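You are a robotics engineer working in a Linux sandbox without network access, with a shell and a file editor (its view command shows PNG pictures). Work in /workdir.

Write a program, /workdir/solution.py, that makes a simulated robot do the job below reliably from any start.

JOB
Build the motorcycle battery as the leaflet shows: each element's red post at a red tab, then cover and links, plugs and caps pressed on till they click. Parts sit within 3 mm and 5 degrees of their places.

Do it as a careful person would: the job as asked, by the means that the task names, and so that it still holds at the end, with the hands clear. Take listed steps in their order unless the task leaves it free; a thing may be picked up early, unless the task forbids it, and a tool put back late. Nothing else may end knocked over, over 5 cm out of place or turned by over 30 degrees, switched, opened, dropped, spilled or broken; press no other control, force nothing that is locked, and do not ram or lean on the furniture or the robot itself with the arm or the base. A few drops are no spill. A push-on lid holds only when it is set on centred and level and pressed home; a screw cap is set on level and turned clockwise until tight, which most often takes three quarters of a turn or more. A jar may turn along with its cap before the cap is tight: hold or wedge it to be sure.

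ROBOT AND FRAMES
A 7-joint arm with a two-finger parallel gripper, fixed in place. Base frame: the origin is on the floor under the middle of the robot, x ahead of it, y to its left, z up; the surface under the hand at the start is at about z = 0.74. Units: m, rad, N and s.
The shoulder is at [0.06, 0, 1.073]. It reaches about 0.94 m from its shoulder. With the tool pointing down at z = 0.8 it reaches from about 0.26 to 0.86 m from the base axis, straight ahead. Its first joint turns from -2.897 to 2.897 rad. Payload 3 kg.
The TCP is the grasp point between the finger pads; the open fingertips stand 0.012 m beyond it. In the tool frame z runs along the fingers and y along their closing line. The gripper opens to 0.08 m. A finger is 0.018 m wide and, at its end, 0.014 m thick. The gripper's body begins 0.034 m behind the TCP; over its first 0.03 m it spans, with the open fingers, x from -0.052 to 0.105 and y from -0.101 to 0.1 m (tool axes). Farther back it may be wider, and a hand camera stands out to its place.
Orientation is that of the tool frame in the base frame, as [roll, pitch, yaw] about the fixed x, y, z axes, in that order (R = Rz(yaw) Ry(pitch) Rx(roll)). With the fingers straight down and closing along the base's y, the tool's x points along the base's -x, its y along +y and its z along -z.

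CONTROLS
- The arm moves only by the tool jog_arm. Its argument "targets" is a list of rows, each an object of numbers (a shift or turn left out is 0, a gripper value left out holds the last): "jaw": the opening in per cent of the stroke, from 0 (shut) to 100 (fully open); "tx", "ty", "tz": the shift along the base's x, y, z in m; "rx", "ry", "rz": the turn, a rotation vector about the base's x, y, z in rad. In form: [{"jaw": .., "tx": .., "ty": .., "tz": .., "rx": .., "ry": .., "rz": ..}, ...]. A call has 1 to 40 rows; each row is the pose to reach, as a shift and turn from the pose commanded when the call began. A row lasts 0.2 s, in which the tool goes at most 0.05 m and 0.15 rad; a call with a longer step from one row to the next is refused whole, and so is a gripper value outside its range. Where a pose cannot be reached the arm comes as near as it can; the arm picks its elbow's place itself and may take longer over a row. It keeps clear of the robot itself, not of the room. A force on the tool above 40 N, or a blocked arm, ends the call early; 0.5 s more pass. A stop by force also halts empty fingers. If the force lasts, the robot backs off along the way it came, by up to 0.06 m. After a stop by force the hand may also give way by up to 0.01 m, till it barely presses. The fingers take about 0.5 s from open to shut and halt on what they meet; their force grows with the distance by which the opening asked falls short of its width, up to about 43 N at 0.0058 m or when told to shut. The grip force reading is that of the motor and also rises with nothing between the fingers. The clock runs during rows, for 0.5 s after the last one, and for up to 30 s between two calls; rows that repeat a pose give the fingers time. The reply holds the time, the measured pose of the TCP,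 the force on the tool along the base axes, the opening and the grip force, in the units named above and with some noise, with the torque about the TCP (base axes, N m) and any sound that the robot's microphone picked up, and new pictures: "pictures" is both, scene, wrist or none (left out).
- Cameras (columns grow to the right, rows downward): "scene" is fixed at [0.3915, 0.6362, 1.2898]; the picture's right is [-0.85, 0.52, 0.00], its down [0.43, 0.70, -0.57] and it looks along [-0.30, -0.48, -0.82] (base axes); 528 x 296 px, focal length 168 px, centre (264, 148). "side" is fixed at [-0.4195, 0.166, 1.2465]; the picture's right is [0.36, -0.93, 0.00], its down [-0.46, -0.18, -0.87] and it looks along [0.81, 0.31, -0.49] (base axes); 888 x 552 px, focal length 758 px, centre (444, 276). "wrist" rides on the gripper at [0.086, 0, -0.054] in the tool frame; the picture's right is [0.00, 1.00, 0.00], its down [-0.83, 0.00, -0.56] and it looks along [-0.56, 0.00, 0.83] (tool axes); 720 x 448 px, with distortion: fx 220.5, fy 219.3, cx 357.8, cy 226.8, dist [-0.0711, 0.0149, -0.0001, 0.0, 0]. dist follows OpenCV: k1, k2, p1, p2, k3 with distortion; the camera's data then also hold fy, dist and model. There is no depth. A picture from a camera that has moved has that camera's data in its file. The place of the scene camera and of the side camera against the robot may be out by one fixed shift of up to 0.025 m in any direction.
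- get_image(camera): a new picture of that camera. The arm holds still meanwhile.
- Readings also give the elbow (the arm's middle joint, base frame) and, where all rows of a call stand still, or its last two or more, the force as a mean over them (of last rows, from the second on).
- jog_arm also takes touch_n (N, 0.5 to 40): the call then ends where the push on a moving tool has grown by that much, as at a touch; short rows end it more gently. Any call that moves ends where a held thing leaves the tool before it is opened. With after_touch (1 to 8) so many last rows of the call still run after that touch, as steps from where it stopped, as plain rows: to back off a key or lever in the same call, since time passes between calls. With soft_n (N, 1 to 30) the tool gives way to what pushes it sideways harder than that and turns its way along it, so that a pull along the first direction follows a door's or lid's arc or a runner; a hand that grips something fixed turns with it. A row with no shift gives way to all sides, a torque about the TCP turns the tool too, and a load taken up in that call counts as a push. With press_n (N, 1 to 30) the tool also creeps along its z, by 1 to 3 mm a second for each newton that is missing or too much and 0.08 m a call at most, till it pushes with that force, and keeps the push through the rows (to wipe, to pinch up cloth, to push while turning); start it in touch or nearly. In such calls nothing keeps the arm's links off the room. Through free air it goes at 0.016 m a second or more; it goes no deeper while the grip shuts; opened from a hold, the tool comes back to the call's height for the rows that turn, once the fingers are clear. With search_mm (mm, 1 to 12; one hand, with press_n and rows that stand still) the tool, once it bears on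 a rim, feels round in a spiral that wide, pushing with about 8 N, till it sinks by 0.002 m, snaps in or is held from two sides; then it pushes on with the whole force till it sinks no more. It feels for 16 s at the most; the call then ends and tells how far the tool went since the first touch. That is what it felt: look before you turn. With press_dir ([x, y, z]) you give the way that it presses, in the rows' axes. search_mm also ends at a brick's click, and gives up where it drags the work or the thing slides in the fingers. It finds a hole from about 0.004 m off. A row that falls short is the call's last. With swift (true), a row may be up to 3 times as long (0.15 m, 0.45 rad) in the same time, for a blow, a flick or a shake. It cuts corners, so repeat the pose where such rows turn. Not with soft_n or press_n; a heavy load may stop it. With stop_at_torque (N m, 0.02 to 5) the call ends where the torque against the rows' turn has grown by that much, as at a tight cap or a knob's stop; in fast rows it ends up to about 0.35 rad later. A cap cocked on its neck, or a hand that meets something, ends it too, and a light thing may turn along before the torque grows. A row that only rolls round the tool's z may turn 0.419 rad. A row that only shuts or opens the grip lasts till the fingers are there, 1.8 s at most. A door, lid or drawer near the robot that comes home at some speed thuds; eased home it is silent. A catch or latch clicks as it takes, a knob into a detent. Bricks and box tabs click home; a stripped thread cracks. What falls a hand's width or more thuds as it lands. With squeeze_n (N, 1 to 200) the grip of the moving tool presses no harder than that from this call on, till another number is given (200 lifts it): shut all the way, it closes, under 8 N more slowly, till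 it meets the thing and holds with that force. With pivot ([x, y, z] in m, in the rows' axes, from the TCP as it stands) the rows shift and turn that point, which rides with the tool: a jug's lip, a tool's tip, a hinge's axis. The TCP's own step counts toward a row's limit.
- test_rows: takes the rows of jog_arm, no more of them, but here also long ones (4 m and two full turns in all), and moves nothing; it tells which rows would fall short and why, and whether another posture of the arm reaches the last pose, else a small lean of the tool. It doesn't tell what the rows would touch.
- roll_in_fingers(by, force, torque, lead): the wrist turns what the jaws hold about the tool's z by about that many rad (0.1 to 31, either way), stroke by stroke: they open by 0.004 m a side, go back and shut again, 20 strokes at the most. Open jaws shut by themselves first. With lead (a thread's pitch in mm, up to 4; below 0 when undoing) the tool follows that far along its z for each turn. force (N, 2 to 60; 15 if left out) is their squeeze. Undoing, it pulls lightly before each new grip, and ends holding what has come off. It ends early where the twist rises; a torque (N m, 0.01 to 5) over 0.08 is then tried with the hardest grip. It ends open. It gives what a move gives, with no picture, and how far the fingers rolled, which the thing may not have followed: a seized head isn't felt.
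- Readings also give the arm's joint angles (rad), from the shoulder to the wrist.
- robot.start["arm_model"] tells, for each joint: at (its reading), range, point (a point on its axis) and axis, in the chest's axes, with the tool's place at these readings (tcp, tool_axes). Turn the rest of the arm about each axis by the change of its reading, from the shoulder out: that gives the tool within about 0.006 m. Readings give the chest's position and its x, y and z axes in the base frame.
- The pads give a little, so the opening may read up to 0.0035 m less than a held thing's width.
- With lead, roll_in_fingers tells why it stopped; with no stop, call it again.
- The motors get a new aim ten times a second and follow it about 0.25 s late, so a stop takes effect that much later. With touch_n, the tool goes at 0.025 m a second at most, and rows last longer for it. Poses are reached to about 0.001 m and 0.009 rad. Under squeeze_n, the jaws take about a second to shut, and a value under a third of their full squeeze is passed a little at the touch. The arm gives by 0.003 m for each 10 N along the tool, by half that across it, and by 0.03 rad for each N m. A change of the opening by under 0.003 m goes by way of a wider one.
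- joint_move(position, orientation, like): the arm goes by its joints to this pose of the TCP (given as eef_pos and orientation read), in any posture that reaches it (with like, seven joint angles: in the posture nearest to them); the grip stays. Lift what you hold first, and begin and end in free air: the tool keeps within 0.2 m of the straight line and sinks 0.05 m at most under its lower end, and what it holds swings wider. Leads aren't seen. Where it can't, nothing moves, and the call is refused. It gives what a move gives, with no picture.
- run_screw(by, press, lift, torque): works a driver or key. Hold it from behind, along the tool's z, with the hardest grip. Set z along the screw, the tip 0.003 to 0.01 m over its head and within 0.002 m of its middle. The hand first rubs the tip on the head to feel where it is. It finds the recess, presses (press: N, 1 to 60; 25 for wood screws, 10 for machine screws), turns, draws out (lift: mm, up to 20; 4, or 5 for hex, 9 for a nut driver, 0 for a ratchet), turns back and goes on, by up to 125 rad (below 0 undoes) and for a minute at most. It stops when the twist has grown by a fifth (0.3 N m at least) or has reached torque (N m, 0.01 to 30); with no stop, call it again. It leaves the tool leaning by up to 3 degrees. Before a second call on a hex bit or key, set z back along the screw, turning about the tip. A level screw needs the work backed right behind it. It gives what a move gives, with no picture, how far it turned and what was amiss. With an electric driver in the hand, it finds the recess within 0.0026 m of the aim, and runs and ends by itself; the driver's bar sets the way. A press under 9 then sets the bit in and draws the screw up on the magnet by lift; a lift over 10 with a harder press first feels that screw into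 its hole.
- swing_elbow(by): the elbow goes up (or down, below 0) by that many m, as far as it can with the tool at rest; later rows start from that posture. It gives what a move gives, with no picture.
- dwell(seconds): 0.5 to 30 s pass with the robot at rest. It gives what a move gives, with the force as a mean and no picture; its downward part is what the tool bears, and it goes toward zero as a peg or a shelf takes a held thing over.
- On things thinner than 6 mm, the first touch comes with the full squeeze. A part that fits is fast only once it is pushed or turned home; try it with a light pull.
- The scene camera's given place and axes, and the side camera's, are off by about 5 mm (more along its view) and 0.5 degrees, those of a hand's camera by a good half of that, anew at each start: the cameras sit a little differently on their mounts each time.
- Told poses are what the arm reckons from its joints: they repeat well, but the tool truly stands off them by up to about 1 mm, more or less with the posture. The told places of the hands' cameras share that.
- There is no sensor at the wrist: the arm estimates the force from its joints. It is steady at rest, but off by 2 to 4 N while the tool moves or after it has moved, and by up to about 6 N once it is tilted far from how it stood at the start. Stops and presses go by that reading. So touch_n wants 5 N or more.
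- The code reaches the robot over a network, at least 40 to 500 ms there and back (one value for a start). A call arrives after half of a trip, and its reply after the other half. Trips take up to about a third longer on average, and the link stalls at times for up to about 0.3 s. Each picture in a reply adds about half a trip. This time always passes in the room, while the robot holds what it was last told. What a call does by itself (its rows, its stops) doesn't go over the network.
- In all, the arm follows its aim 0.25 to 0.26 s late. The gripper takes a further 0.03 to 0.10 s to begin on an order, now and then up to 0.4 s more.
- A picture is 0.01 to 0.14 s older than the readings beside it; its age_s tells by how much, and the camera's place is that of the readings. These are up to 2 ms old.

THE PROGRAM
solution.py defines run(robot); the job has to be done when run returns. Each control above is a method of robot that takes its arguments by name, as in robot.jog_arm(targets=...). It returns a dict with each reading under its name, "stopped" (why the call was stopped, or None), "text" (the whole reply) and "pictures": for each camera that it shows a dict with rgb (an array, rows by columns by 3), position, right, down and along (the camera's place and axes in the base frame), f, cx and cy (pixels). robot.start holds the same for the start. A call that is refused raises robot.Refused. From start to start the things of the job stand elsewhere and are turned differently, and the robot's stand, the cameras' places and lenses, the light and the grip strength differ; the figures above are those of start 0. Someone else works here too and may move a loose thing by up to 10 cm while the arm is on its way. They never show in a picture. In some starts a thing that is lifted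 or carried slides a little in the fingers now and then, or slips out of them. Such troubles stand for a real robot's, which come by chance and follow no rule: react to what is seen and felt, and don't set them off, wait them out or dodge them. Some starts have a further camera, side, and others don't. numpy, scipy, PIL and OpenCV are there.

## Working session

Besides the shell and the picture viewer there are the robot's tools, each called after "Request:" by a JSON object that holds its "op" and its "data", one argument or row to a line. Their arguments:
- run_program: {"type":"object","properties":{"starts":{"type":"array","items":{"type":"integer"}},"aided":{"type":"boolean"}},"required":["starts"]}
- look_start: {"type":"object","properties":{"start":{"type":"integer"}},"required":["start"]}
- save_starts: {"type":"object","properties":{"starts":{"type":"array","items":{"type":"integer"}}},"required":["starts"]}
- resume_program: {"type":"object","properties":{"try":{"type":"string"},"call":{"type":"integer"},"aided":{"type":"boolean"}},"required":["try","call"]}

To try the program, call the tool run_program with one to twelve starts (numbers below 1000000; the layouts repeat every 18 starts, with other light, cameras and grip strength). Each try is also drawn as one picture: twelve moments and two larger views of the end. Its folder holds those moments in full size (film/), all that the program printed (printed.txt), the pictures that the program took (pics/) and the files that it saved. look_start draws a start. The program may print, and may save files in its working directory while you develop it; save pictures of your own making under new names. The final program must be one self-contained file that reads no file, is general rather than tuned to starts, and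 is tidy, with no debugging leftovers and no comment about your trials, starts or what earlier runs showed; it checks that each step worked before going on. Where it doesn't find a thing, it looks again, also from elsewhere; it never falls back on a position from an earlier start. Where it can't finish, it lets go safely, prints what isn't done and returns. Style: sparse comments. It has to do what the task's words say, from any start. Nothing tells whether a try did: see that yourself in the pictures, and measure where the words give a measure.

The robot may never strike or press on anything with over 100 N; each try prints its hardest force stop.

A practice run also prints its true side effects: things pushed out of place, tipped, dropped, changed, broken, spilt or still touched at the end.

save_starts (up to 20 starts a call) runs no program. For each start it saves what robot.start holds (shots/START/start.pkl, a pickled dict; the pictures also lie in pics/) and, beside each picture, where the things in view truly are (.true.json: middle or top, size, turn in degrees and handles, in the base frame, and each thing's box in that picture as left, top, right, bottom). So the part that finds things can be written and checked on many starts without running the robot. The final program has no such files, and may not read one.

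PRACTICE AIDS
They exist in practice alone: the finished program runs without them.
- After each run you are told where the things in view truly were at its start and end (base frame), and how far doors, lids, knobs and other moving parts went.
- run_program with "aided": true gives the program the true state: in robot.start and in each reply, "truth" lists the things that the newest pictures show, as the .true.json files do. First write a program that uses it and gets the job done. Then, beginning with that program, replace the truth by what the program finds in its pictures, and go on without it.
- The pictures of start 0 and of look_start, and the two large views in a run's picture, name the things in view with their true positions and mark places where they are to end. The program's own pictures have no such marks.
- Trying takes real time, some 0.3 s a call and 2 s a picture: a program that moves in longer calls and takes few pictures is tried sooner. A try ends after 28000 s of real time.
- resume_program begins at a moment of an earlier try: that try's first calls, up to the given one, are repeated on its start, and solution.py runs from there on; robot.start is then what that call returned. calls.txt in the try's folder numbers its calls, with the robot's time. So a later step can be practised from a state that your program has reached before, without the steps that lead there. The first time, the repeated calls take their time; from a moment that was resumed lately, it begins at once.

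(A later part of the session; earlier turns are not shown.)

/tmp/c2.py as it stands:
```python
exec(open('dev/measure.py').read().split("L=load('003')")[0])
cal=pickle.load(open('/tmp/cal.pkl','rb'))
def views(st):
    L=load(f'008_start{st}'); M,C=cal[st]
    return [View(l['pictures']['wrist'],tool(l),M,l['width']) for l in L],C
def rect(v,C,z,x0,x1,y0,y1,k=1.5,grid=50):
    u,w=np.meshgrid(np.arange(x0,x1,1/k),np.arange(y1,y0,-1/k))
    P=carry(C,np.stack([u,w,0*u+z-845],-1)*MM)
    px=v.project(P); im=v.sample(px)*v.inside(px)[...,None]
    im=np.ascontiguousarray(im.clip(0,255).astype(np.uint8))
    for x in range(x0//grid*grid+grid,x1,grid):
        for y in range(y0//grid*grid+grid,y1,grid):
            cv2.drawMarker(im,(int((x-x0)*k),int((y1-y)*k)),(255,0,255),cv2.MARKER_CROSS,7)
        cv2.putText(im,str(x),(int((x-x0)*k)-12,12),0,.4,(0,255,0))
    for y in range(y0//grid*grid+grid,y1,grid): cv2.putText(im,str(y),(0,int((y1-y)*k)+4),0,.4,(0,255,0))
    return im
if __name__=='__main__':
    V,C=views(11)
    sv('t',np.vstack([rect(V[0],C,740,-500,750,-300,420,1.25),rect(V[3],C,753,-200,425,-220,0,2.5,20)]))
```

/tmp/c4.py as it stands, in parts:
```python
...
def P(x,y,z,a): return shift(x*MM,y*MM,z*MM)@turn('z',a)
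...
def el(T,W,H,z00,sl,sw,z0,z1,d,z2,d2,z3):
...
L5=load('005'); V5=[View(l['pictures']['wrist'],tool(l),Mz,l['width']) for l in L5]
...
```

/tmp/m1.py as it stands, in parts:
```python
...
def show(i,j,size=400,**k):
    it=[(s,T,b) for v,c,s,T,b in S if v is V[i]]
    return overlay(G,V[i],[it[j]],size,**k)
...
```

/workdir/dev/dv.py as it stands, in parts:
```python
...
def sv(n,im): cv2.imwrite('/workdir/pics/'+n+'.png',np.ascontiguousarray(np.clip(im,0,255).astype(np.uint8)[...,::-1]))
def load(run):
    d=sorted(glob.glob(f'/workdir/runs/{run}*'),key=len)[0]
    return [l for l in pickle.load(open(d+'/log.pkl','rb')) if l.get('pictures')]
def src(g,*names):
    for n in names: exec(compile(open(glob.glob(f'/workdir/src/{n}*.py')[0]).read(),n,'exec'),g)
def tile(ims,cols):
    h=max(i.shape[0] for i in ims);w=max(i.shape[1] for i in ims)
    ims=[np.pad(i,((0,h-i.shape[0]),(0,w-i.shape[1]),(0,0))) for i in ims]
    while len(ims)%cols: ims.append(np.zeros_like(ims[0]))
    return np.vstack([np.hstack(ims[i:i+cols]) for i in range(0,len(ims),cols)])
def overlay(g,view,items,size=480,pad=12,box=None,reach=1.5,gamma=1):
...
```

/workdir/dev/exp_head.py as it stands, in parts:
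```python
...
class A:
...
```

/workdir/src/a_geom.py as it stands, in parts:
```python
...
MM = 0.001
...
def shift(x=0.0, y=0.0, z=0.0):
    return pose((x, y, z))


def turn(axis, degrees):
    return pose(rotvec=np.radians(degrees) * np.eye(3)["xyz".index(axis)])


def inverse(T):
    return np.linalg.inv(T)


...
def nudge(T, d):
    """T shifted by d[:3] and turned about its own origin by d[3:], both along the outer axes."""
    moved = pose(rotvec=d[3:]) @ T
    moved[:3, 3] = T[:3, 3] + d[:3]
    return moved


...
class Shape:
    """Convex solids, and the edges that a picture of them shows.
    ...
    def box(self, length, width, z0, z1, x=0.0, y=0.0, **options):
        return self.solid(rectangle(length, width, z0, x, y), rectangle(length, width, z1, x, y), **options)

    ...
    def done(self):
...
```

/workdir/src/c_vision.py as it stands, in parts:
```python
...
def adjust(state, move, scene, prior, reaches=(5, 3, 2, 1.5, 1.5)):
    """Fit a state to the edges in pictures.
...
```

View /workdir/pics/t.png

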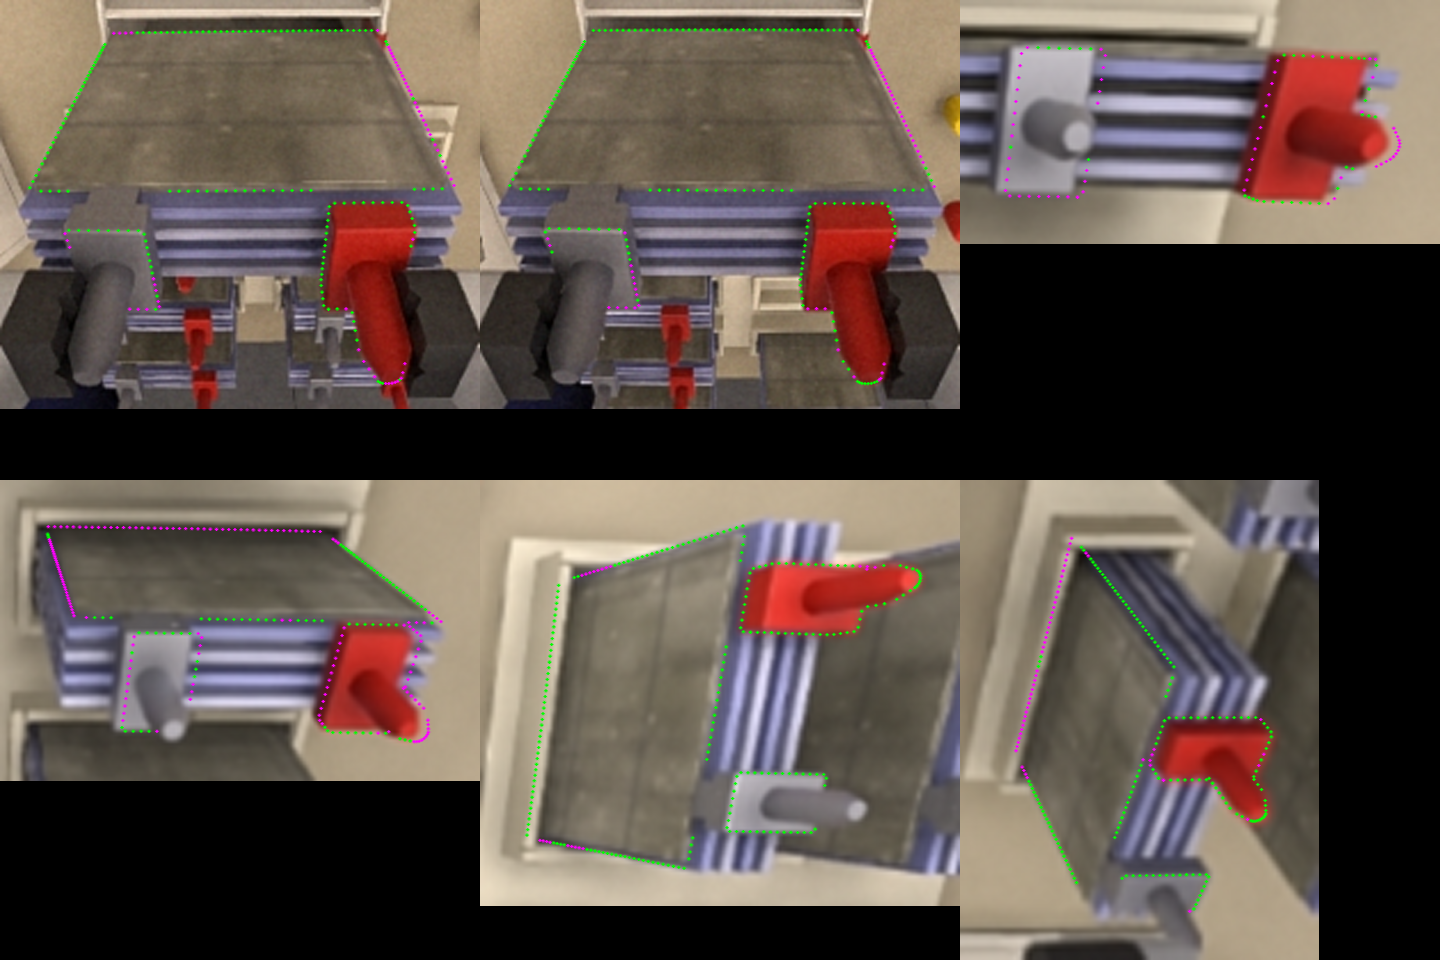

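```bash
cd /workdir; cat > /tmp/c5.py <<'E'
exec(open('/tmp/c4.py').read().split("held=[v")[0])
held=[v for v in V5 if abs(v.width-.0607)<.002][:6]
for l in L5:
    if abs(l['width']-.0607)<.002:
        t=[t for t in l['truth'] if t['name']=='cell element']; t=min(t,key=lambda t:np.linalg.norm(np.array(t['centre'])-l['eef_pos']))
        print(np.array(t['centre'])*1000-np.array(l['eef_pos'])*1000,t['yaw'],t['tilt'],t['size'],np.array(l['orientation'])*57.3)
racks=[views(st) for st in (1,4,6,11)]
RIM=Shape().box(50,120,0,14).done()
D0=np.array([27,90,78,0,26,15.6,83.5,90.7,8.5,107.6,4.2,113]); PR=[2,3,4,.01,1,1,2,1,.5,2,1,.3]
def scene(x):
    sh=el(*x[:12]); out=[]; i=12
    for j,v in enumerate(held):
        T=v.carrier@inverse(shift(z=.107)@turn('y',180)); 
        if (T[1,1]<0)!=(j>=3): T=T@turn('z',180)
        T=nudge(T,x[i:i+6]*MM); i+=6
        out.append((v,v.camera,sh,T,[]))
    for V,C in racks:
      for v in (V[5],V[3],V[6]):
        Ts=[C@P(ex,ey,-100,0) for ex in (-200,-270) for ey in (-75,55)]
        Ts=[nudge(T,np.r_[x[i:i+3],0,0,0]*MM) for T in Ts]; i+=3
        for j in range(4): out.append((v,v.camera,sh,Ts[j],[(sh,T) for T in Ts if T is not Ts[j]]+[(RIM,Ts[j])]))
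    return out
x=np.r_[D0,np.zeros(36+36)]; pr=PR+[1,1,1,3,3,3]*6+[2,2,1]*12
x,sup,n=adjust(x,lambda s,d:s+d,scene,pr,reaches=(5,4,3,2,1.5,1.5)); print(sup,n,x[:12]); print(x[12:48].reshape(-1,6)); print(x[48:].reshape(-1,9))
S=scene(x)
sv('t',tile([overlay(G,S[i][0],[S[i][2:]],480) for i in (0,4,6,8,10,15)],3))
E
python3 /tmp/c5.py
```

```text
[ -1.76   1.64   4.47  -1.69   4.2    1.87 329.93 515.01 844.6   -0.03]
[0.061, 0.066, 0.061, 0.066, 0.061, 0.066, 0.061, 0.066, 0.061, 0.066, 0.061, 0.066, 0.08, 0.08, 0.045, 0.022, 0.022, 0.022]
[ -0.6  -0.1 -49.9] 0.0 0 [0.028, 0.093, 0.113] [179.81  -0.11  -0.23]
[  0.7  -0.1 -50.5] 0.0 0 [0.028, 0.093, 0.113] [-179.92    0.11    0.11]
[  0.8   0.2 -50.7] 0.0 0 [0.028, 0.093, 0.113] [-179.92    0.11    0.11]
[ -0.1   0.3 -50.7] 180.0 0 [0.028, 0.093, 0.113] [-179.81   -0.23  179.81]
[ -0.4  -0.2 -51.1] -180.0 0 [0.028, 0.093, 0.113] [ 179.52    0.11 -179.52]
[  0.3   0.5 -50.4] 180.0 0 [0.028, 0.093, 0.113] [179.92   0.   179.58]
0.8710080507246221 9272 [ 23.1   91.31  78.87  -0.    25.87  15.55  84.2   91.28   8.72 108.13   4.48 113.5 ]
[[-0.05  0.13 -1.02  0.58 -5.95  2.23]
 [ 0.11 -0.24 -1.14 -2.38 -5.04 -0.91]
 [ 0.35 -0.1  -0.99 -1.11 -0.43 -0.96]
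 [ 0.16  0.15 -1.12  0.37  2.13  0.21]
 [ 0.17 -0.34 -1.13 -2.6  -1.22  0.71]
 [ 0.58  0.4  -0.88  2.79  0.27  1.46]]
[[-0.46 -0.84 -0.35 -0.28  0.24 -0.43 -0.67 -0.44 -0.17]
 [ 0.36  0.23 -0.86 -0.18  0.46  0.6  -0.59 -0.06 -0.51]
 [-0.11  0.42  0.05 -0.19  0.07 -0.53 -0.18 -0.23 -0.37]
 [-0.21 -0.33 -0.28 -0.22  0.19  0.07 -0.08 -0.52 -0.68]]
```

View /workdir/pics/t.png

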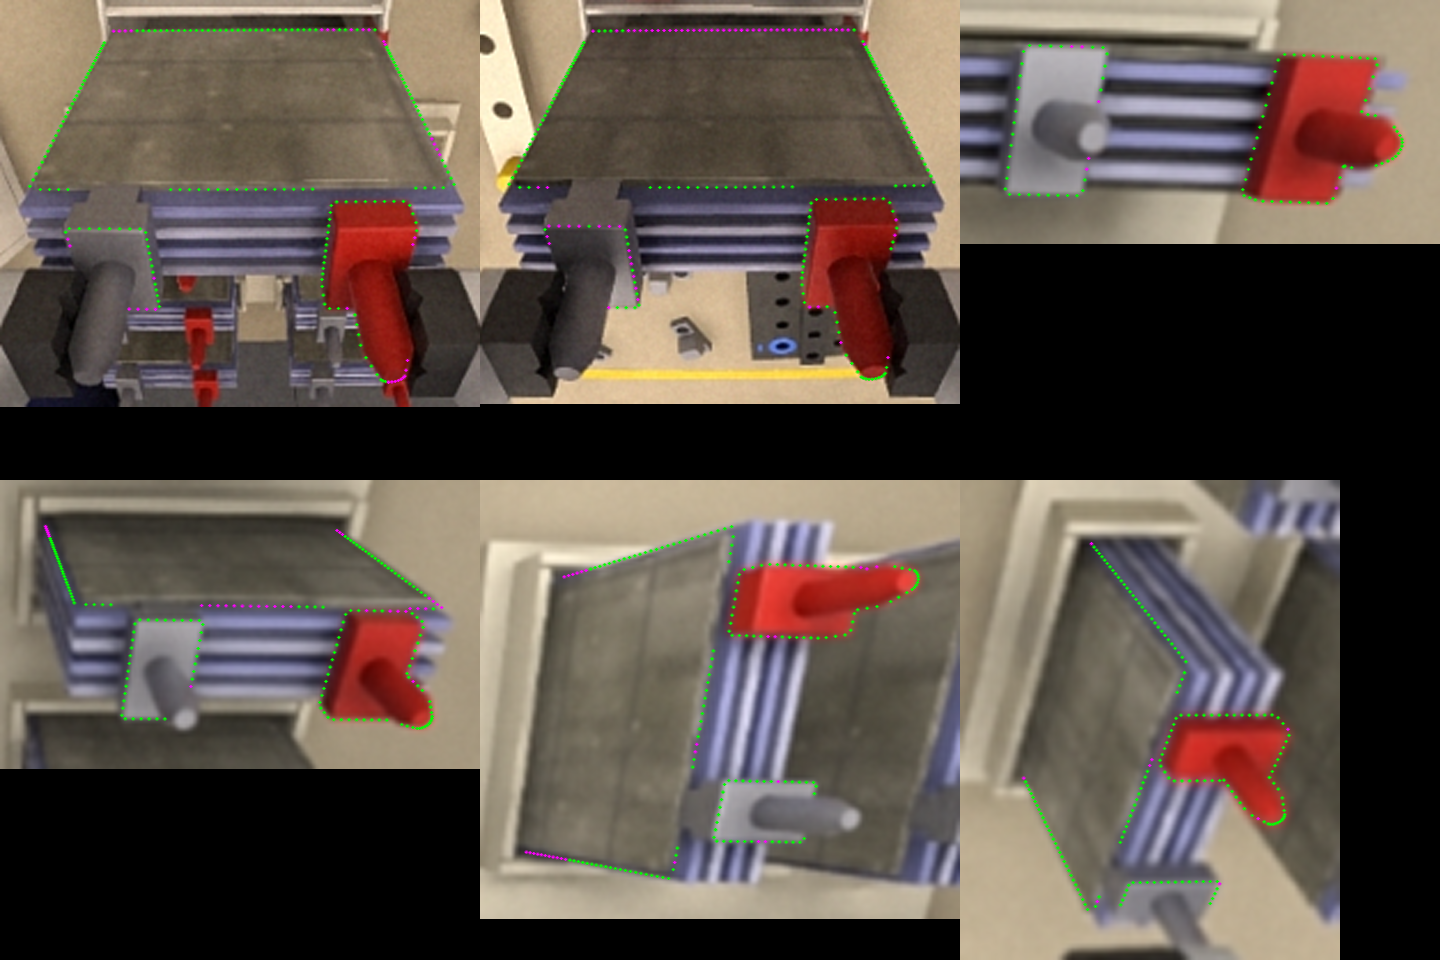

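```bash
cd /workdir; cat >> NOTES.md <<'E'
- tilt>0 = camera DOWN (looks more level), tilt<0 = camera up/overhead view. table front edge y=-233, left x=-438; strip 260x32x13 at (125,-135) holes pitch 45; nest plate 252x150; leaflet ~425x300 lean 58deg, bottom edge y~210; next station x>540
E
cp -r src /tmp/src_old
cat > src/a_geom.py <<'E'
"""Builds the motorcycle battery of the leaflet, by the hand's camera and by touch.

The bench frame has its origin on the table under the middle of the case, x along the case and y away from the robot.
"""
import copy
import itertools
from dataclasses import dataclass, field
from functools import cached_property, lru_cache

import cv2
import numpy as np
from scipy.spatial.transform import Rotation

MM = 0.001
UP = np.array([0.0, 0.0, 1.0])
TABLE = 0.74


class Trouble(Exception):
    """A step did not go as planned."""


# ---------------------------------------------------------------- poses

def pose(position=(0, 0, 0), rotvec=(0, 0, 0)):
    T = np.eye(4)
    T[:3, :3] = cv2.Rodrigues(np.array(rotvec, float))[0]
    T[:3, 3] = position
    return T


def shift(x=0.0, y=0.0, z=0.0):
    """A shift given in mm."""
    return pose(np.array([x, y, z]) * MM)


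def turn(axis, degrees):
    return pose(rotvec=np.radians(degrees) * np.eye(3)["xyz".index(axis)])


def pointing(heading, tilt=0):
    """The tool pointing down, with its camera looking toward the heading and lowered by the tilt."""
    return turn("z", heading) @ turn("y", 180 - tilt)


def inverse(T):
    return np.linalg.inv(T)


def carry(T, points):
    """Points moved by a pose, or by each of a stack of poses."""
    return points @ np.swapaxes(T[..., :3, :3], -1, -2) + (T[:3, 3] if T.ndim == 2 else T[:, None, :3, 3])


def rotvec(T):
    return Rotation.from_matrix(T[:3, :3]).as_rotvec()


def angle_between(A, B):
    return np.degrees(np.linalg.norm(rotvec(inverse(A) @ B)))


def distance(A, B):
    return np.linalg.norm(A[:3, 3] - B[:3, 3])


def bearing(v):
    return np.degrees(np.arctan2(v[1], v[0]))


def unit(v):
    v = np.asarray(v, float)
    return v / np.maximum(np.linalg.norm(v, axis=-1, keepdims=True), 1e-12)


def nudge(T, d):
    """T shifted by d[:3] and turned about its own origin by d[3:], both along the outer axes."""
    moved = pose(rotvec=d[3:]) @ T
    moved[:3, 3] = T[:3, 3] + d[:3]
    return moved


def grid(*axes):
    return np.stack(np.meshgrid(*axes, indexing="ij"), -1).reshape(-1, len(axes)).astype(float)


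# ---------------------------------------------------------------- solid models (built in mm)

def rectangle(length, width, z, x=0.0, y=0.0):
    return np.array([[x + sx * length / 2, y + sy * width / 2, z]
                     for sx, sy in ((-1, -1), (1, -1), (1, 1), (-1, 1))])


def circle(diameter, z, x=0.0, y=0.0, sides=24):
    a = np.arange(sides) * 2 * np.pi / sides
    return np.c_[x + diameter / 2 * np.cos(a), y + diameter / 2 * np.sin(a), np.full(sides, float(z))]


class Shape:
    """Convex solids, and the edges that a picture of them shows.

    A cue names the colour that an edge has on its inner side; edges without one aren't looked for.
    """

    def __init__(self, spacing=2.03):
        self.spacing = spacing
        self.solids, self.corners, self.rows, self.cues = [], [], [], []

    def edge(self, a, b, face, other, cue, crease):
        count = max(1, round(np.linalg.norm(b - a) / self.spacing))
        for t in (np.arange(count) + 0.5) / count:
            self.rows.append(np.r_[(a + t * (b - a)) * MM, unit(b - a), face, other, crease])
            self.cues.append(cue)

    def solid(self, low, high, cue=None, creases=False, rims=(True, True)):
        """The hull of two level polygons, one above the other."""
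        following = np.roll(np.arange(len(low)), -1)
        sides = unit(np.cross(low[following] - low, high - low))
        normals = np.vstack([sides, UP, -UP])
        on_face = np.vstack([low, high[0], low[0]])
        self.solids.append((normals, np.sum(normals * on_face, 1) * MM, cue))
        self.corners.append(np.vstack([low, high]) * MM)
        for i, j in enumerate(following if cue else ()):
            self.edge(low[j], high[j], sides[i], sides[j], cue, False)
            if rims[0]:
                self.edge(low[j], low[i], -UP, sides[i], cue, False)
            if rims[1]:
                self.edge(high[i], high[j], UP, sides[i], cue, creases)
        return self

    def box(self, length, width, z0, z1, x=0.0, y=0.0, **options):
        return self.solid(rectangle(length, width, z0, x, y), rectangle(length, width, z1, x, y), **options)

    def cone(self, d0, d1, z0, z1, x=0.0, y=0.0, **options):
        return self.solid(circle(d0, z0, x, y), circle(d1, z1, x, y), **options)

    def mark(self, a, b, cue, normal=UP):
        """A line on a face; the cue lies to the left of the way from a to b."""
        self.edge(np.array(a, float), np.array(b, float), normal, 0 * UP, cue, False)
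        return self

    def outline(self, points, cue):
        for a, b in zip(points, np.roll(points, -1, 0)):
            self.mark(a, b, cue)
        return self

    def done(self):
        rows = np.array(self.rows).reshape(-1, 13)
        self.points, self.along, self.face, self.other = (rows[:, i:i + 3] for i in (0, 3, 6, 9))
        self.crease, self.cues = rows[:, 12] > 0, np.array(self.cues)
        self.hull = np.vstack(self.corners)
        self.middle = (self.hull.min(0) + self.hull.max(0)) / 2
        self.radius = np.linalg.norm(self.hull - self.middle, axis=1).max()
        return self

    def hides(self, eye, points, margin=-0.2 * MM, only=None):
        """Which sight lines from the eye to the points (own axes) pass through the shape."""
        hidden = np.zeros(len(points), bool)
        rays = points - eye
        t = np.clip(rays @ (self.middle - eye) / np.sum(rays * rays, 1), 0, 1)
        near = np.flatnonzero(np.linalg.norm(eye + t[:, None] * rays - self.middle, axis=1) < self.radius + abs(margin))
        for normals, offsets, cue in self.solids:
            if not len(near) or only not in (None, cue):
                continue
            rate = rays[near] @ normals.T
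            t = (offsets + margin - normals @ eye) / np.where(np.abs(rate) < 1e-12, 1e-12, rate)
            enter = np.where(rate <= -1e-12, t, 0).max(1)
            leave = np.where(rate > -1e-12, t, 1).min(1)
            hidden[near] |= enter < np.minimum(leave, 1)
        return hidden

    def clearance(self, points):
        """About how far each point (own axes) is outside the shape."""
        return np.min([(points @ normals.T - offsets).max(-1) for normals, offsets, _ in self.solids], 0)
E
cat > src/b_models.py <<'E'


# ---------------------------------------------------------------- the things (origin under the middle)

CELLS = (np.arange(6) - 2.5) * 33
POST = 26
RIM = 105
STRIP_TOP = 13
STRIP_HOLES = (np.arange(6) - 2.5) * 45


def case_shape():
    shape = Shape(4.03).box(201, 101, 0, RIM).outline(rectangle(201, 101, RIM), "light")
    for x in CELLS:
        shape.outline(rectangle(30, 95, RIM, x), "dark")
    return shape.done()


def element_shape():
    shape = Shape().box(23.1, 91.3, 0, 78.4).box(17, 93, 0, 82.5)
    for side in (-1, 1):
        normal, x, y = np.array([side, 0.0, 0.0]), side * 11.55, side * 45.65
        shape.mark((x, -y, 0), (x, y, 0), "either", normal)
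        shape.mark((x, y, 12), (x, y, 78.4), "dark", normal).mark((x, -y, 78.4), (x, -y, 12), "dark", normal)
        for a, b in ((-44, -36), (-16, 16), (36, 44)):
            shape.mark((x, side * a, 78.4), (x, side * b, 78.4), "blue", normal)
    for y, cue in ((-POST, "red"), (POST, None)):
        shape.box(25.9, 15.6, 83.7, 90.8, y=y, cue=cue)
        shape.cone(8.7, 8.7, 90.8, 107.6, y=y, cue=cue, rims=(False, False))
        shape.cone(8.7, 4.4, 107.6, 113, y=y, cue=cue, rims=(False, True))
    return shape.outline(rectangle(25.9, 15.6, 90.8, y=POST), "either").done()


def cover_shape():
    shape = Shape(3.03).box(209, 109, 0, 15, cue="dark").box(196, 22, 15, 26, cue="dark", creases=True)
    shape.outline(circle(25, 15, CELLS[0], -POST), "red").outline(circle(25, 15, CELLS[-1], -POST), "blue")
    for x in CELLS:
        for y, z in ((-POST, 15), (0, 26), (POST, 15)):
            shape.outline(circle(12, z, x, y, 12), "dark")
    return shape.done()


def link_shape():
    shape = Shape(1.53).box(49.6, 16.8, 0, 7.6, cue="grey", creases=True)
    shape.solid(rectangle(20, 16.8, 7.6), rectangle(13, 16.8, 23), cue="grey", creases=True, rims=(False, True))
    return shape.outline(circle(11.5, 7.6, -16.5), "dark").outline(circle(11.5, 7.6, 16.5), "dark").done()


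def plug_shape():
    shape = Shape(1.53).cone(9, 9, 0, 8.7, cue="yellow", rims=(True, False)).cone(18.3, 18.3, 8.7, 24.9, cue="yellow")
    return shape.cone(18.3, 16, 24.9, 27, cue="yellow", rims=(False, True)).done()


def cap_shape(colour):
    return Shape(1.53).cone(19, 19, 0, 22.7, cue=colour).cone(19, 15, 22.7, 26, cue=colour, rims=(False, True)).done()


def strip_shape():
    shape = Shape(4.03).box(260, 32, 0, STRIP_TOP).outline(rectangle(260, 32, STRIP_TOP), "light")
    for x in STRIP_HOLES:
        shape.outline(circle(12, STRIP_TOP, x, sides=12), "dark")
    return shape.done()


def leaflet_shape():
    """A board that leans back on its stand, with its origin in the middle of its lower edge."""
    shape = Shape(12.03).solid(rectangle(430, 170, 0, y=85), rectangle(430, 12, 255, y=164))
    normal = unit([0, -255, 158])
    shape.mark((-213, 0, 1), (213, 0, 1), "light", normal)
    shape.mark((213, 0, 1), (213, 79, 128), "light", normal).mark((-213, 79, 128), (-213, 0, 1), "light", normal)
    return shape.done()


CASE, STRIP, LEAFLET = case_shape(), strip_shape(), leaflet_shape()
NEST = Shape().box(254, 152, 0, 9).box(222, 122, 0, 26).done()
POCKET = Shape().box(50, 120, -5, 14).done()
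NEXT_STATION = Shape().box(200, 700, 0, 150, x=640, y=100).done()


@lru_cache(None)
def hand_shape(opening):
    """What the hand hides from its own camera (tool axes), at an opening in whole mm."""
    shape = Shape().box(44, 204, -70, -34)
    for side in (-1, 1):
        inner = side * opening / 2
        shape.box(19, 15, -9, 12.5, y=inner + side * 7).box(22, 27, -35, -22, y=inner + side * 14)
        shape.solid(rectangle(22, 16, -22, y=inner + side * 19), rectangle(20, 12, -8, y=inner + side * 9))
    return shape.done()


def box_skin(low, high, step):
    """Points on the faces of a box."""
    axes = [np.linspace(a, b, 1 + int(np.ceil((b - a) / step))) for a, b in zip(low, high)]
    points = grid(*axes)
    return points[np.any(np.isclose(points, low) | np.isclose(points, high), 1)]


@lru_cache(None)
def hand_points(shut, opened):
    """Points on the hand (tool axes) while its jaws move between two openings, and which of them are fingertips."""
    a, b = shut / 2, opened / 2
    pad = box_skin((-9, a, -8), (9, b + 14, 12), 7)
    finger = np.vstack([pad, box_skin((-10, a + 6, -34), (10, b + 27, -18), 11)])
    rest = np.vstack([box_skin((-22, -101, -34), (22, 101, -34), 12), box_skin((-31, -102, -90), (31, 102, -48), 16),
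                      box_skin((-52, -18, -86), (-31, 18, -46), 12), box_skin((64, -22, -88), (110, 22, -66), 12),
                      box_skin((40, -22, -58), (96, 22, -46), 12), box_skin((-45, -45, -150), (45, 45, -100), 30)])
    points = np.vstack([finger, finger * [1, -1, 1], rest])
    return points * MM, points[:, 2] > -9


@dataclass(eq=False)
class Kind:
    """A sort of part, with the ways it may rest, be held and be set in (mm, degrees)."""
    name: str
    shape: Shape
    width: float
    holds: np.ndarray
    angles: range
    spins: range
    entry: float
    cue: str = None
    gap: float = 7
    clicks: bool = False

    @cached_property
    def rests(self):
        """Groups of poses on a level surface: upright, upside down and on its side."""
        def resting(R):
            corners = carry(R, self.shape.hull)
            return pose(-np.r_[carry(R, self.shape.middle)[:2], corners[:, 2].min()]) @ R
        yaws = range(0, 180, 12) if len(self.spins) == 2 else [0]
        return [[turn("z", yaw) @ resting(turn("x", roll)) for yaw in span]
                for roll, span in ((0, yaws), (180, yaws), (90, range(0, 360, 15)))]

    @cached_property
    def grasps(self):
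        """Tool poses on the part that give the pads enough hold, and a cost for each."""
        headings = (0,) if len(self.spins) > 1 else (0, 180)
        poses = np.array([shift(x, 0, z) @ pointing(heading, angle)
                          for x, z in self.holds for angle in self.angles for heading in headings])
        pad = grid(np.arange(-8, 9), [self.width / 2 - 0.5], np.arange(-7, 12)) * MM
        hand = hand_points(self.width + 2, self.width + 2 * self.gap)[0]
        contact = np.array([np.sum(self.shape.clearance(carry(G, pad)) < 0) for G in poses])
        contact = contact * [self.shape.clearance(carry(G, hand)).min() > 0.5 * MM for G in poses]
        contact = contact / contact.max()
        cost = 2 * (1 - contact) + (poses[:, 0, 3] / (70 * MM)) ** 2 + np.abs(poses[:, 0, 3]) / (100 * MM)
        return poses[contact > 0.45], cost[contact > 0.45]


ALL_ROUND = range(-180, 180, 5)
SMALL_HOLDS = np.vstack([grid([0], [24.5, 26, 27.5]), grid([-7.5, 7.5], [10, 17, 22])])
ELEMENT = Kind("element", element_shape(), 60.7, grid([0], [107]), range(1), range(1), 93)
COVER = Kind("cover", cover_shape(), 22, grid([-80, -66, -45, -20, 0, 20, 45, 66, 80], [28, 29.5, 31]),
             range(-30, 50, 5), range(1), 26)
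LINK = Kind("link", link_shape(), 16.8, SMALL_HOLDS, ALL_ROUND, range(0, 360, 180), 11, "grey")
PLUG = Kind("plug", plug_shape(), 18.3, SMALL_HOLDS, ALL_ROUND, range(0, 360, 10), 9, "yellow", clicks=True)
RED_CAP, BLUE_CAP = (Kind(f"{colour} cap", cap_shape(colour), 19, SMALL_HOLDS, ALL_ROUND, range(0, 360, 10), 11,
                          colour, clicks=True) for colour in ("red", "blue"))
SMALL_KINDS = (PLUG, RED_CAP, BLUE_CAP, LINK)
E
cat > src/c_vision.py <<'E'


# ---------------------------------------------------------------- pictures

NOMINAL_MOUNT = shift(86, 0, -54.7) @ turn("y", -34.2) @ turn("z", 90)
TABLE_COLOUR = np.array([195, 182, 150], np.float32)
EDGE_NOISE = 0.7


class View:
    """A picture from the hand's camera, with the tool's pose and opening when it was taken."""

    def __init__(self, picture, tool, width, mount, gain):
        self.rgb = picture["rgb"] * np.asarray(gain, np.float32)
        self.focal = np.array([picture["f"], picture.get("fy", picture["f"])])
        self.centre = np.array([picture["cx"], picture["cy"]]) - 0.5
        self.dist = np.asarray(picture.get("dist", np.zeros(5)), float)
        self.size = np.array(self.rgb.shape[1::-1])
        self.tool, self.hand = tool, hand_shape(round(width / MM))
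        self.camera = tool @ mount
        self.masks = {}

    @property
    def eye(self):
        return self.camera[:3, 3]

    def mounted(self, mount):
        view = copy.copy(self)
        view.camera = self.tool @ mount
        return view

    def bend(self, xy):
        k1, k2, p1, p2, k3 = self.dist
        x, y = xy[..., 0], xy[..., 1]
        r2 = np.minimum(x * x + y * y, 9.0)
        radial = 1 + r2 * (k1 + r2 * (k2 + r2 * k3))
        return np.stack([x * radial + 2 * p1 * x * y + p2 * (r2 + 2 * x * x),
                         y * radial + p1 * (r2 + 2 * y * y) + 2 * p2 * x * y], -1)

    def project(self, points):
        q = (points - self.eye) @ self.camera[:3, :3]
        return self.bend(q[..., :2] / np.maximum(q[..., 2:], 1e-3)) * self.focal + self.centre

    def on_level(self, pixels, z):
        """Where the sight lines of the pixels reach a height."""
        bent = (np.asarray(pixels, float) - self.centre) / self.focal
        xy = bent.copy()
        for _ in range(10):
            xy += bent - self.bend(xy)
        rays = np.concatenate([xy, np.ones_like(xy[..., :1])], -1) @ self.camera[:3, :3].T
        return self.eye + rays * (z - self.eye[2]) / np.minimum(rays[..., 2:], -1e-3)

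    def inside(self, pixels, border=3):
        return np.all((pixels >= border) & (pixels <= self.size - 1 - border), -1)

    def sample(self, pixels):
        pixels = np.asarray(pixels, np.float32)
        return cv2.remap(self.rgb, pixels[..., 0], pixels[..., 1], cv2.INTER_CUBIC, borderMode=cv2.BORDER_REPLICATE)

    def hidden(self, points, blockers, margin=0.7 * MM):
        hidden = ~self.inside(self.project(points))
        for shape, T in [(self.hand, self.tool), *blockers]:
            back = inverse(T)
            hidden |= shape.hides(carry(back, self.eye), carry(back, points), margin)
        return hidden

    def coloured(self, cue):
        r, g, b = np.moveaxis(cv2.GaussianBlur(self.rgb, (0, 0), 0.7), -1, 0)
        total = r + g + b + 30
        if cue == "red":
            return (r - g) / total > 0.17
        if cue == "blue":
            return (b - r) / total > 0.12
        if cue == "yellow":
            return ((g - b) / total > 0.15) & (g > 0.6 * r)
        return (b - r > -0.035 * total) & (b - r < 0.1 * total) & (total > 120)

    def blobs(self, cue, least=5):
        """The middles of the patches of a colour."""
        _, _, stats, middles = cv2.connectedComponentsWithStats(self.coloured(cue).astype(np.uint8))
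        return middles[1:][stats[1:, cv2.CC_STAT_AREA] >= least]

    def silhouette(self, shape, T, border=3):
        """A small image of the shape, 1 inside and -1 in a band around it, and the pixel of its first corner."""
        pixels = [self.project(carry(T, corners)) for corners in shape.corners]
        low = np.floor(np.vstack(pixels).min(0)).astype(int) - border
        size = np.minimum(np.ceil(np.vstack(pixels).max(0)).astype(int) + border + 1 - low, 300)
        fine = np.zeros(3 * size[::-1], np.uint8)
        for corners in pixels:
            cv2.fillConvexPoly(fine, cv2.convexHull(np.round(3 * (corners - low) + 1).astype(np.int32)), 1)
        inner = np.ascontiguousarray(fine[1::3, 1::3])
        return 2 * inner.astype(np.float32) - cv2.dilate(inner, np.ones((2 * border - 1,) * 2, np.uint8)), low


def window(image, low, size):
    """A part of an image, with zeros beyond its border."""
    return cv2.warpAffine(image, np.float32([[1, 0, -low[0]], [0, 1, -low[1]]]), (int(size[0]), int(size[1])),
                          flags=cv2.INTER_NEAREST)


def likeness(mask, template):
    """How well a silhouette fits at each place of a mask (1 coloured, -1 not, 0 out of sight); 1 is a perfect fit."""
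    inner = np.maximum(template, 0)
    filled = cv2.matchTemplate(mask, inner, cv2.TM_CCORR)
    spilled = cv2.matchTemplate(np.maximum(mask, 0), inner - template, cv2.TM_CCORR)
    return (filled - spilled) / max(inner.sum(), 1)


def cue_level(cue, rgb):
    """How much of the cue a colour has, in steps of about one clear edge."""
    r, g, b = np.moveaxis(np.maximum(rgb, 0), -1, 0)
    total = r + g + b + 30
    if cue in ("light", "dark", "either"):
        return np.log(total) * (-10 if cue == "dark" else 10)
    return {"red": 8 * (r - g), "blue": 8 * (b - r), "yellow": 12 * (g - b), "grey": 25 * (b - r)}[cue] / total


def visible_edges(view, shape, T, blockers):
    """The edge points that the view should show: their indices, the ways into the shape, and their cues."""
    eye = carry(inverse(T), view.eye)
    sight = unit(eye - shape.points)
    front, second = np.sum(shape.face * sight, 1), np.sum(shape.other * sight, 1)
    marks = ~shape.other.any(1)
    contour = np.where(marks, front > 0.2, front * second < 0)
    crease = shape.crease & (front > 0.15) & (second > 0.15)
    index = np.flatnonzero(contour | crease)
    index = index[~shape.hides(eye, shape.points[index])]
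    index = index[~view.hidden(carry(T, shape.points[index]), blockers)]
    inward = np.where((front[index] > 0)[:, None], np.cross(shape.face[index], shape.along[index]),
                      np.cross(shape.along[index], shape.other[index]))
    # A contour that has more of the same colour right behind it doesn't show.
    outward = unit(np.cross(shape.along[index], sight[index]))
    outward *= -np.sign(np.sum(outward * inward, 1))[:, None]
    beyond = eye + 3 * (shape.points[index] + 0.8 * MM * outward - eye)
    keep = np.ones(len(index), bool)
    for cue in set(shape.cues[index]):
        same = (shape.cues[index] == cue) & ~marks[index] & ~crease[index]
        keep[same] = ~shape.hides(eye, beyond[same], 0, cue)
    return index[keep], inward[keep], np.where(crease[index], "light", shape.cues[index])[keep]


def find_edges(view, shape, T, blockers, reach):
    """Edge points of the shape, the pixels where the view shows them, their normals there, and how clear they are."""
    index, inward, cues = visible_edges(view, shape, T, blockers)
    points = shape.points[index]
    if not len(points):
        return points, np.zeros((0, 2)), np.zeros((0, 2)), np.zeros(0)
    pixels = view.project(carry(T, points))
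    tangent = unit(view.project(carry(T, points + 1e-4 * shape.along[index])) - pixels)
    normal = tangent[:, ::-1] * [1, -1]
    normal *= -np.sign(np.sum(normal * (view.project(carry(T, points + 1e-4 * inward)) - pixels), 1))[:, None]
    steps = np.arange(-reach - 2, reach + 2.01, 0.5)
    line = pixels[:, None] + steps[:, None] * normal[:, None]
    profile = sum(view.sample(line + k * tangent[:, None]) for k in (-0.8, 0, 0.8)) / 3
    slope = np.linalg.norm(profile[:, 2:] - profile[:, :-2], axis=2)
    contrast = np.zeros((len(points), len(steps) - 8))
    for cue in set(cues):
        level = cue_level(cue, profile[cues == cue])
        wide, narrow = level[:, 1:-7] - level[:, 7:-1], 2.5 * (level[:, 3:-5] - level[:, 5:-3])
        sign = np.sign(wide) if cue == "either" else 1
        contrast[cues == cue] = np.minimum(sign * wide, sign * narrow)
    before, here, after = slope[:, 2:-4], slope[:, 3:-3], slope[:, 4:-2]
    strength = np.clip(contrast, 0, 1) * np.clip(here / 10, 0, 1) * ((here >= before) & (here > after))
    merit = strength * (1 + 0.15 * np.log1p(np.maximum(contrast, 0))) * np.exp(-0.5 * (steps[4:-4] / reach) ** 2)
    best = np.arange(len(points)), merit.argmax(1)
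    fine = 0.25 * (after - before)[best] / np.maximum((2 * here - before - after)[best], 1e-6)
    offset = steps[4:-4][best[1]] + np.clip(fine, -0.3, 0.3)
    return points, pixels + offset[:, None] * normal, normal, strength[best]


def adjust(scene, count, reaches):
    """Fit count unknowns, each thought to be within about 1 of 0, to the edges in pictures.

    scene(x) lists (view, shape, pose, blockers). Gives x, the share of edge points that were met, and their number.
    """
    x = np.zeros(count)
    for reach in reaches:
        found = [find_edges(*item, reach) for item in scene(x)]
        strength = np.concatenate([edges[3] for edges in found])

        def misses(y):
            return np.concatenate([np.sum((view.project(carry(T, points)) - pixels) * normal, 1)
                                   for (view, _, T, _), (points, pixels, normal, _) in zip(scene(y), found)])

        miss = misses(x)
        slopes = np.array([misses(x + step) - miss for step in 0.01 * np.eye(count)]).T / 0.01
        for scale in (0.7, 0.4, 0.25, 0.25):
            weight = strength / (1 + (miss / (scale * reach)) ** 2) ** 2 / EDGE_NOISE ** 2
            step = -np.linalg.solve(slopes.T @ (slopes * weight[:, None]) + np.eye(count),
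                                    slopes.T @ (weight * miss) + x)
            x, miss = x + step, miss + slopes @ step
    return x, np.sum(np.minimum(1, 2 * strength) * (np.abs(miss) < 0.8)) / max(len(miss), 1), len(miss)


def in_si(spread):
    return np.r_[np.array(spread[:3]) * MM, np.radians(spread[3:])]


def fit(views, shape, T, spread, blockers=(), reaches=(4, 2.5, 1.5), pivot=None):
    """Fit a pose that may be off by the spread (mm, degrees) along and about the pivot's axes."""
    pivot = pose(carry(T, shape.middle)) if pivot is None else pivot
    ways, local = np.diag(in_si(spread))[np.nonzero(spread)], inverse(pivot) @ T

    def moved(x):
        return pivot @ pose(*np.split(x @ ways, 2)) @ local

    x, support, count = adjust(lambda x: [(view, shape, moved(x), blockers) for view in views], len(ways), reaches)
    return moved(x), support, count


def sweep(views, shape, poses, blockers, offset=4 * MM):
    """The one among many poses at which the shape is most clearly lighter than what is around its marks."""
    light = np.flatnonzero(shape.cues == "light")
    light = light[::max(1, len(light) // 30)]
    inward = np.cross(shape.face[light], shape.along[light])
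    probes = np.vstack([shape.points[light] + offset * inward, shape.points[light] - offset * inward])
    score = np.zeros(len(poses))
    for view in views:
        level = np.where(table_in_sight(view, blockers, 20) > 0, cue_level("light", view.rgb), np.nan)
        level = np.pad(level, 1, constant_values=np.nan)
        for part in np.array_split(np.arange(len(poses)), 1 + len(poses) // 5000):
            pixels = np.clip(view.project(carry(poses[part], probes)) + 1.5, 0, view.size + 1).astype(int)
            inner, outer = np.split(level[pixels[..., 1], pixels[..., 0]], 2, axis=1)
            score[part] += np.nansum(np.clip(inner - outer, -1, 1), 1)
    return poses[score.argmax()]


def table_in_sight(view, blockers, height, within=None):
    """A mask of the pixels whose sight lines come down to a height (mm) over the table unhindered."""
    columns, rows = (np.arange(1.5, size, 4) for size in view.size)
    points = view.on_level(grid(rows, columns)[:, ::-1], TABLE + height * MM)
    free = np.ones(len(points), bool) if within is None else within(points)
    free[free] = ~view.hidden(points[free], blockers, 2.5 * MM)
    free = free.reshape(len(rows), len(columns)).astype(np.float32)
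    return cv2.resize(free, tuple(view.size), interpolation=cv2.INTER_NEAREST)
E
cat > src/d_world.py <<'E'


# ---------------------------------------------------------------- what stands where

SIGHT_RANGE = 0.45


@dataclass(eq=False)
class Thing:
    kind: Kind
    pose: np.ndarray
    views: list = field(default_factory=list)

    @property
    def body(self):
        return self.kind.shape, self.pose

    @property
    def middle(self):
        return carry(self.pose, self.kind.shape.middle)


def find_case(view):
    """The bench frame, from the pattern of the red tabs on the case; None if the view doesn't show it."""
    tabs = np.c_[CELLS, [-49, 49] * 3] * MM @ [1, 1j]
    spots = view.on_level(view.blobs("red", 4), TABLE + (RIM - 4) * MM)[:, :2] @ [1, 1j]
    guesses = []
    for a, b in itertools.permutations(spots, 2):
        for first in (0, 2) if abs(abs(b - a) - 66 * MM) < 8 * MM else ():
            expected = a + (tabs - tabs[first]) * (b - a) / abs(b - a)
            nearest = spots[np.abs(expected[:, None] - spots).argmin(1)]
            met = np.abs(nearest - expected) < 14 * MM
            if met.sum() >= 4:
                along = np.sum((nearest[met] - nearest[met].mean()) * np.conj(tabs[met] - tabs[met].mean()))
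                along /= abs(along)
                guesses.append((met.sum(), np.mean(nearest[met] - tabs[met] * along), along))
    for _, middle, along in sorted(guesses, key=lambda guess: -guess[0])[:6]:
        along *= np.sign((middle * np.conj(along)).imag)
        guess = pose((middle.real, middle.imag, TABLE), UP * np.angle(along))
        bench, support, count = fit([view], CASE, guess, (8, 8, 3, 0, 0, 3), reaches=(6, 4, 2.5, 1.5))
        if support > 0.55 and count > 250:
            return bench
    return None


def calibrate(views, bench):
    """The camera's true mount and the bench frame, from views of the empty case with the tool turned many ways."""
    mount_spread, bench_spread = in_si((3, 3, 3, 0.4, 0.4, 0.4)), in_si((8, 8, 0.4, 0, 0, 2))

    def solved(x):
        return nudge(NOMINAL_MOUNT, x[:6] * mount_spread), nudge(bench, x[6:] * bench_spread)

    def scene(x):
        mount, frame = solved(x)
        return [(view.mounted(mount), CASE, frame, []) for view in views]

    x, support, _ = adjust(scene, 12, (12, 9, 6, 4, 3, 2, 1.5, 1.5))
    return (*solved(x), support)


class World:
    """The bench with its fixtures, the loose parts on it and the parts that are built in."""

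    def __init__(self, bench, views):
        self.bench, self.case, self.cover = bench, bench, None
        self.loose, self.built, self.holes = [], [], []
        self.fixtures = [(CASE, bench), (NEST, bench), (NEXT_STATION, bench)]
        self.front_edge = self.find_front_edge(views[0])
        self.find_fixture(views, LEAFLET, range(-300, 400, 12), range(120, 340, 4), np.arange(-30, 31, 1.5))
        strip = self.find_fixture(views, STRIP, range(-200, 400, 4), range(-220, -80, 3), (-3, 0, 3))
        if strip is not None:
            self.holes = [strip @ shift(x, 0, STRIP_TOP - 8.7) for x in STRIP_HOLES]

    def find_front_edge(self, view):
        ys = np.arange(-400, -160, 2)
        pixels = view.project(carry(self.bench, grid(ys, np.arange(-100, 300, 10), [0])[:, [1, 0, 2]] * MM))
        pixels = pixels.reshape(len(ys), -1, 2)
        level = cue_level("yellow", view.sample(pixels)) - cue_level("yellow", TABLE_COLOUR)
        other = np.mean(view.inside(pixels) & (np.abs(level) > 0.3), 1) > 0.5
        return ys[other].max(initial=ys[0])

    def find_fixture(self, views, shape, xs, ys, yaws):
        poses = np.repeat([self.bench @ turn("z", yaw) for yaw in yaws], len(xs) * len(ys), 0)
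        poses[:, :3, 3] = np.tile(carry(self.bench, grid(xs, ys, [0]) * MM), (len(yaws), 1))
        guess = sweep(views, shape, poses, self.fixtures)
        T, support, _ = fit(views, shape, guess, (8, 8, 0, 0, 0, 2), self.fixtures, (6, 4, 2.5, 2))
        self.debug = getattr(self, "debug", []) + [(inverse(self.bench) @ T, support)]
        if support < 0.3:
            return None
        self.fixtures.append((shape, T))
        return T

    def bodies(self, but=None):
        return self.fixtures + [thing.body for thing in self.loose + self.built if thing is not but]

    def of_kind(self, kind):
        return [thing for thing in self.loose if thing.kind is kind]

    def on_bench(self, points, beyond=0):
        x, y, _ = np.moveaxis(carry(inverse(self.bench), points) / MM, -1, 0)
        return (np.abs(x - 55) < 485) & (y > self.front_edge + 4 - beyond) & (y < 400)

    def observe(self, view, held=()):
        """Bring the loose parts up to date with what the view shows."""
        self.follow_large(view, list(held))
        blockers = self.fixtures + list(held) + [t.body for t in self.loose + self.built if t.kind.cue is None]
        blockers += [thing.body for thing in self.built if thing.kind.cue]
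        for kind in SMALL_KINDS:
            self.follow_small(view, kind, blockers)

    def follow_large(self, view, held):
        for thing in self.of_kind(ELEMENT) + self.of_kind(COVER):
            T, support, count = fit([view], *thing.body, (3, 3, 0, 0, 0, 2), self.bodies(thing) + held)
            if count > 0.15 * len(thing.kind.shape.points) and np.linalg.norm(thing.middle - view.eye) < SIGHT_RANGE:
                if support > 0.5:
                    thing.pose, thing.views = T, [view]
                elif support < 0.35:
                    self.loose.remove(thing)
        for kind, guesses in self.large_guesses(view, held):
            fits = [fit([view], kind.shape, T, (5, 5, 0, 0, 0, 5), self.bodies() + held, (6, 4, 2.5, 1.5))
                    for T in guesses]
            T, support, count = max(fits, key=lambda result: result[1] * min(result[2], 100))
            if support > 0.55 and count > 80 and all(distance(T, t.pose) > 25 * MM for t in self.of_kind(kind)):
                self.loose.append(Thing(kind, T, [view]))
                if kind is ELEMENT and all(distance(T, P) > 10 * MM for _, P in self.fixtures):
                    self.fixtures.append((POCKET, T))

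    def large_guesses(self, view, held):
        """Poses of elements and of the cover that would account for red and blue patches not yet explained."""
        def unexplained(cue, height, least):
            spots = view.on_level(view.blobs(cue, least), TABLE + height * MM)
            spots = spots[self.on_bench(spots) & (np.linalg.norm(spots - view.eye, axis=1) < SIGHT_RANGE)]
            return spots[~view.hidden(spots, self.bodies() + held, 5 * MM)]

        if not self.of_kind(COVER) and self.cover is None:
            for red, blue in itertools.product(unexplained("red", 15, 20), unexplained("blue", 15, 20)):
                if abs(np.linalg.norm(blue - red) - 165 * MM) < 10 * MM:
                    yield COVER, [pose((red + blue) / 2) @ turn("z", bearing(blue - red)) @ shift(0, POST, -15)]
        if sum(thing.kind is ELEMENT for thing in self.loose + self.built) < 6:
            for strap in unexplained("red", 97, 120):
                yaws = bearing(self.bench[:3, 0]) + np.arange(4) * 90
                yield ELEMENT, [pose(strap) @ turn("z", yaw) @ shift(0, POST, -92) for yaw in yaws]

    def colour_mask(self, view, cue, blockers):
        """1 where the view shows the colour on the table, -1 where it doesn't, 0 where it can't tell."""
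        height, beyond = (0, 0) if cue == "grey" else (STRIP_TOP + 3, 30)
        if height not in view.masks:
            view.masks[height] = table_in_sight(view, blockers, height, lambda points: self.on_bench(points, beyond) & (
                np.linalg.norm(points - view.eye, axis=1) < SIGHT_RANGE + 0.05))
        return np.where(view.coloured(cue), 1, -1).astype(np.float32) * view.masks[height]

    def follow_small(self, view, kind, blockers):
        mask = view.masks[kind.cue] = self.colour_mask(view, kind.cue, blockers)
        known, seen = self.of_kind(kind), []
        left = mask.copy()
        _, labels, stats, _ = cv2.connectedComponentsWithStats((mask > 0).astype(np.uint8))
        for label in np.flatnonzero(stats[:, cv2.CC_STAT_AREA] >= 50)[1:]:
            for _ in range(6):
                pixels = np.argwhere((labels == label) & (left > 0))[:, ::-1]
                thing = self.recognise(view, kind, left, pixels, blockers) if len(pixels) >= 50 else None
                if thing is None:
                    break
                seen.append(thing)
                template, low = view.silhouette(*thing.body)
                left[window(np.abs(template), -low, view.size) > 0] = 0
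        for thing in known:
            replaced = any(np.linalg.norm(thing.middle - new.middle) < 15 * MM for new in seen)
            if replaced or self.match(view, *thing.body, kind.cue) < -0.5:
                self.loose.remove(thing)
        self.loose += seen

    def match(self, view, shape, T, cue):
        """From 1, where the view shows just this silhouette, through 0, where it can't tell, to -1."""
        if not view.inside(view.project(carry(T, shape.middle))):
            return 0.0
        template, low = view.silhouette(shape, T)
        return likeness(window(view.masks[cue], low, template.shape[::-1]), template)[0, 0]

    def best_rest(self, view, kind, rests, mask, pixel, slack):
        """The rest pose and place, within slack pixels of one pixel, whose silhouette fits the mask best."""
        middle = kind.shape.middle
        height = TABLE + carry(rests[0], middle)[2]
        spot = pose(np.r_[view.on_level(pixel, height)[:2], TABLE])
        best = -np.inf, None, None
        for rest in rests:
            template, low = view.silhouette(kind.shape, spot @ rest)
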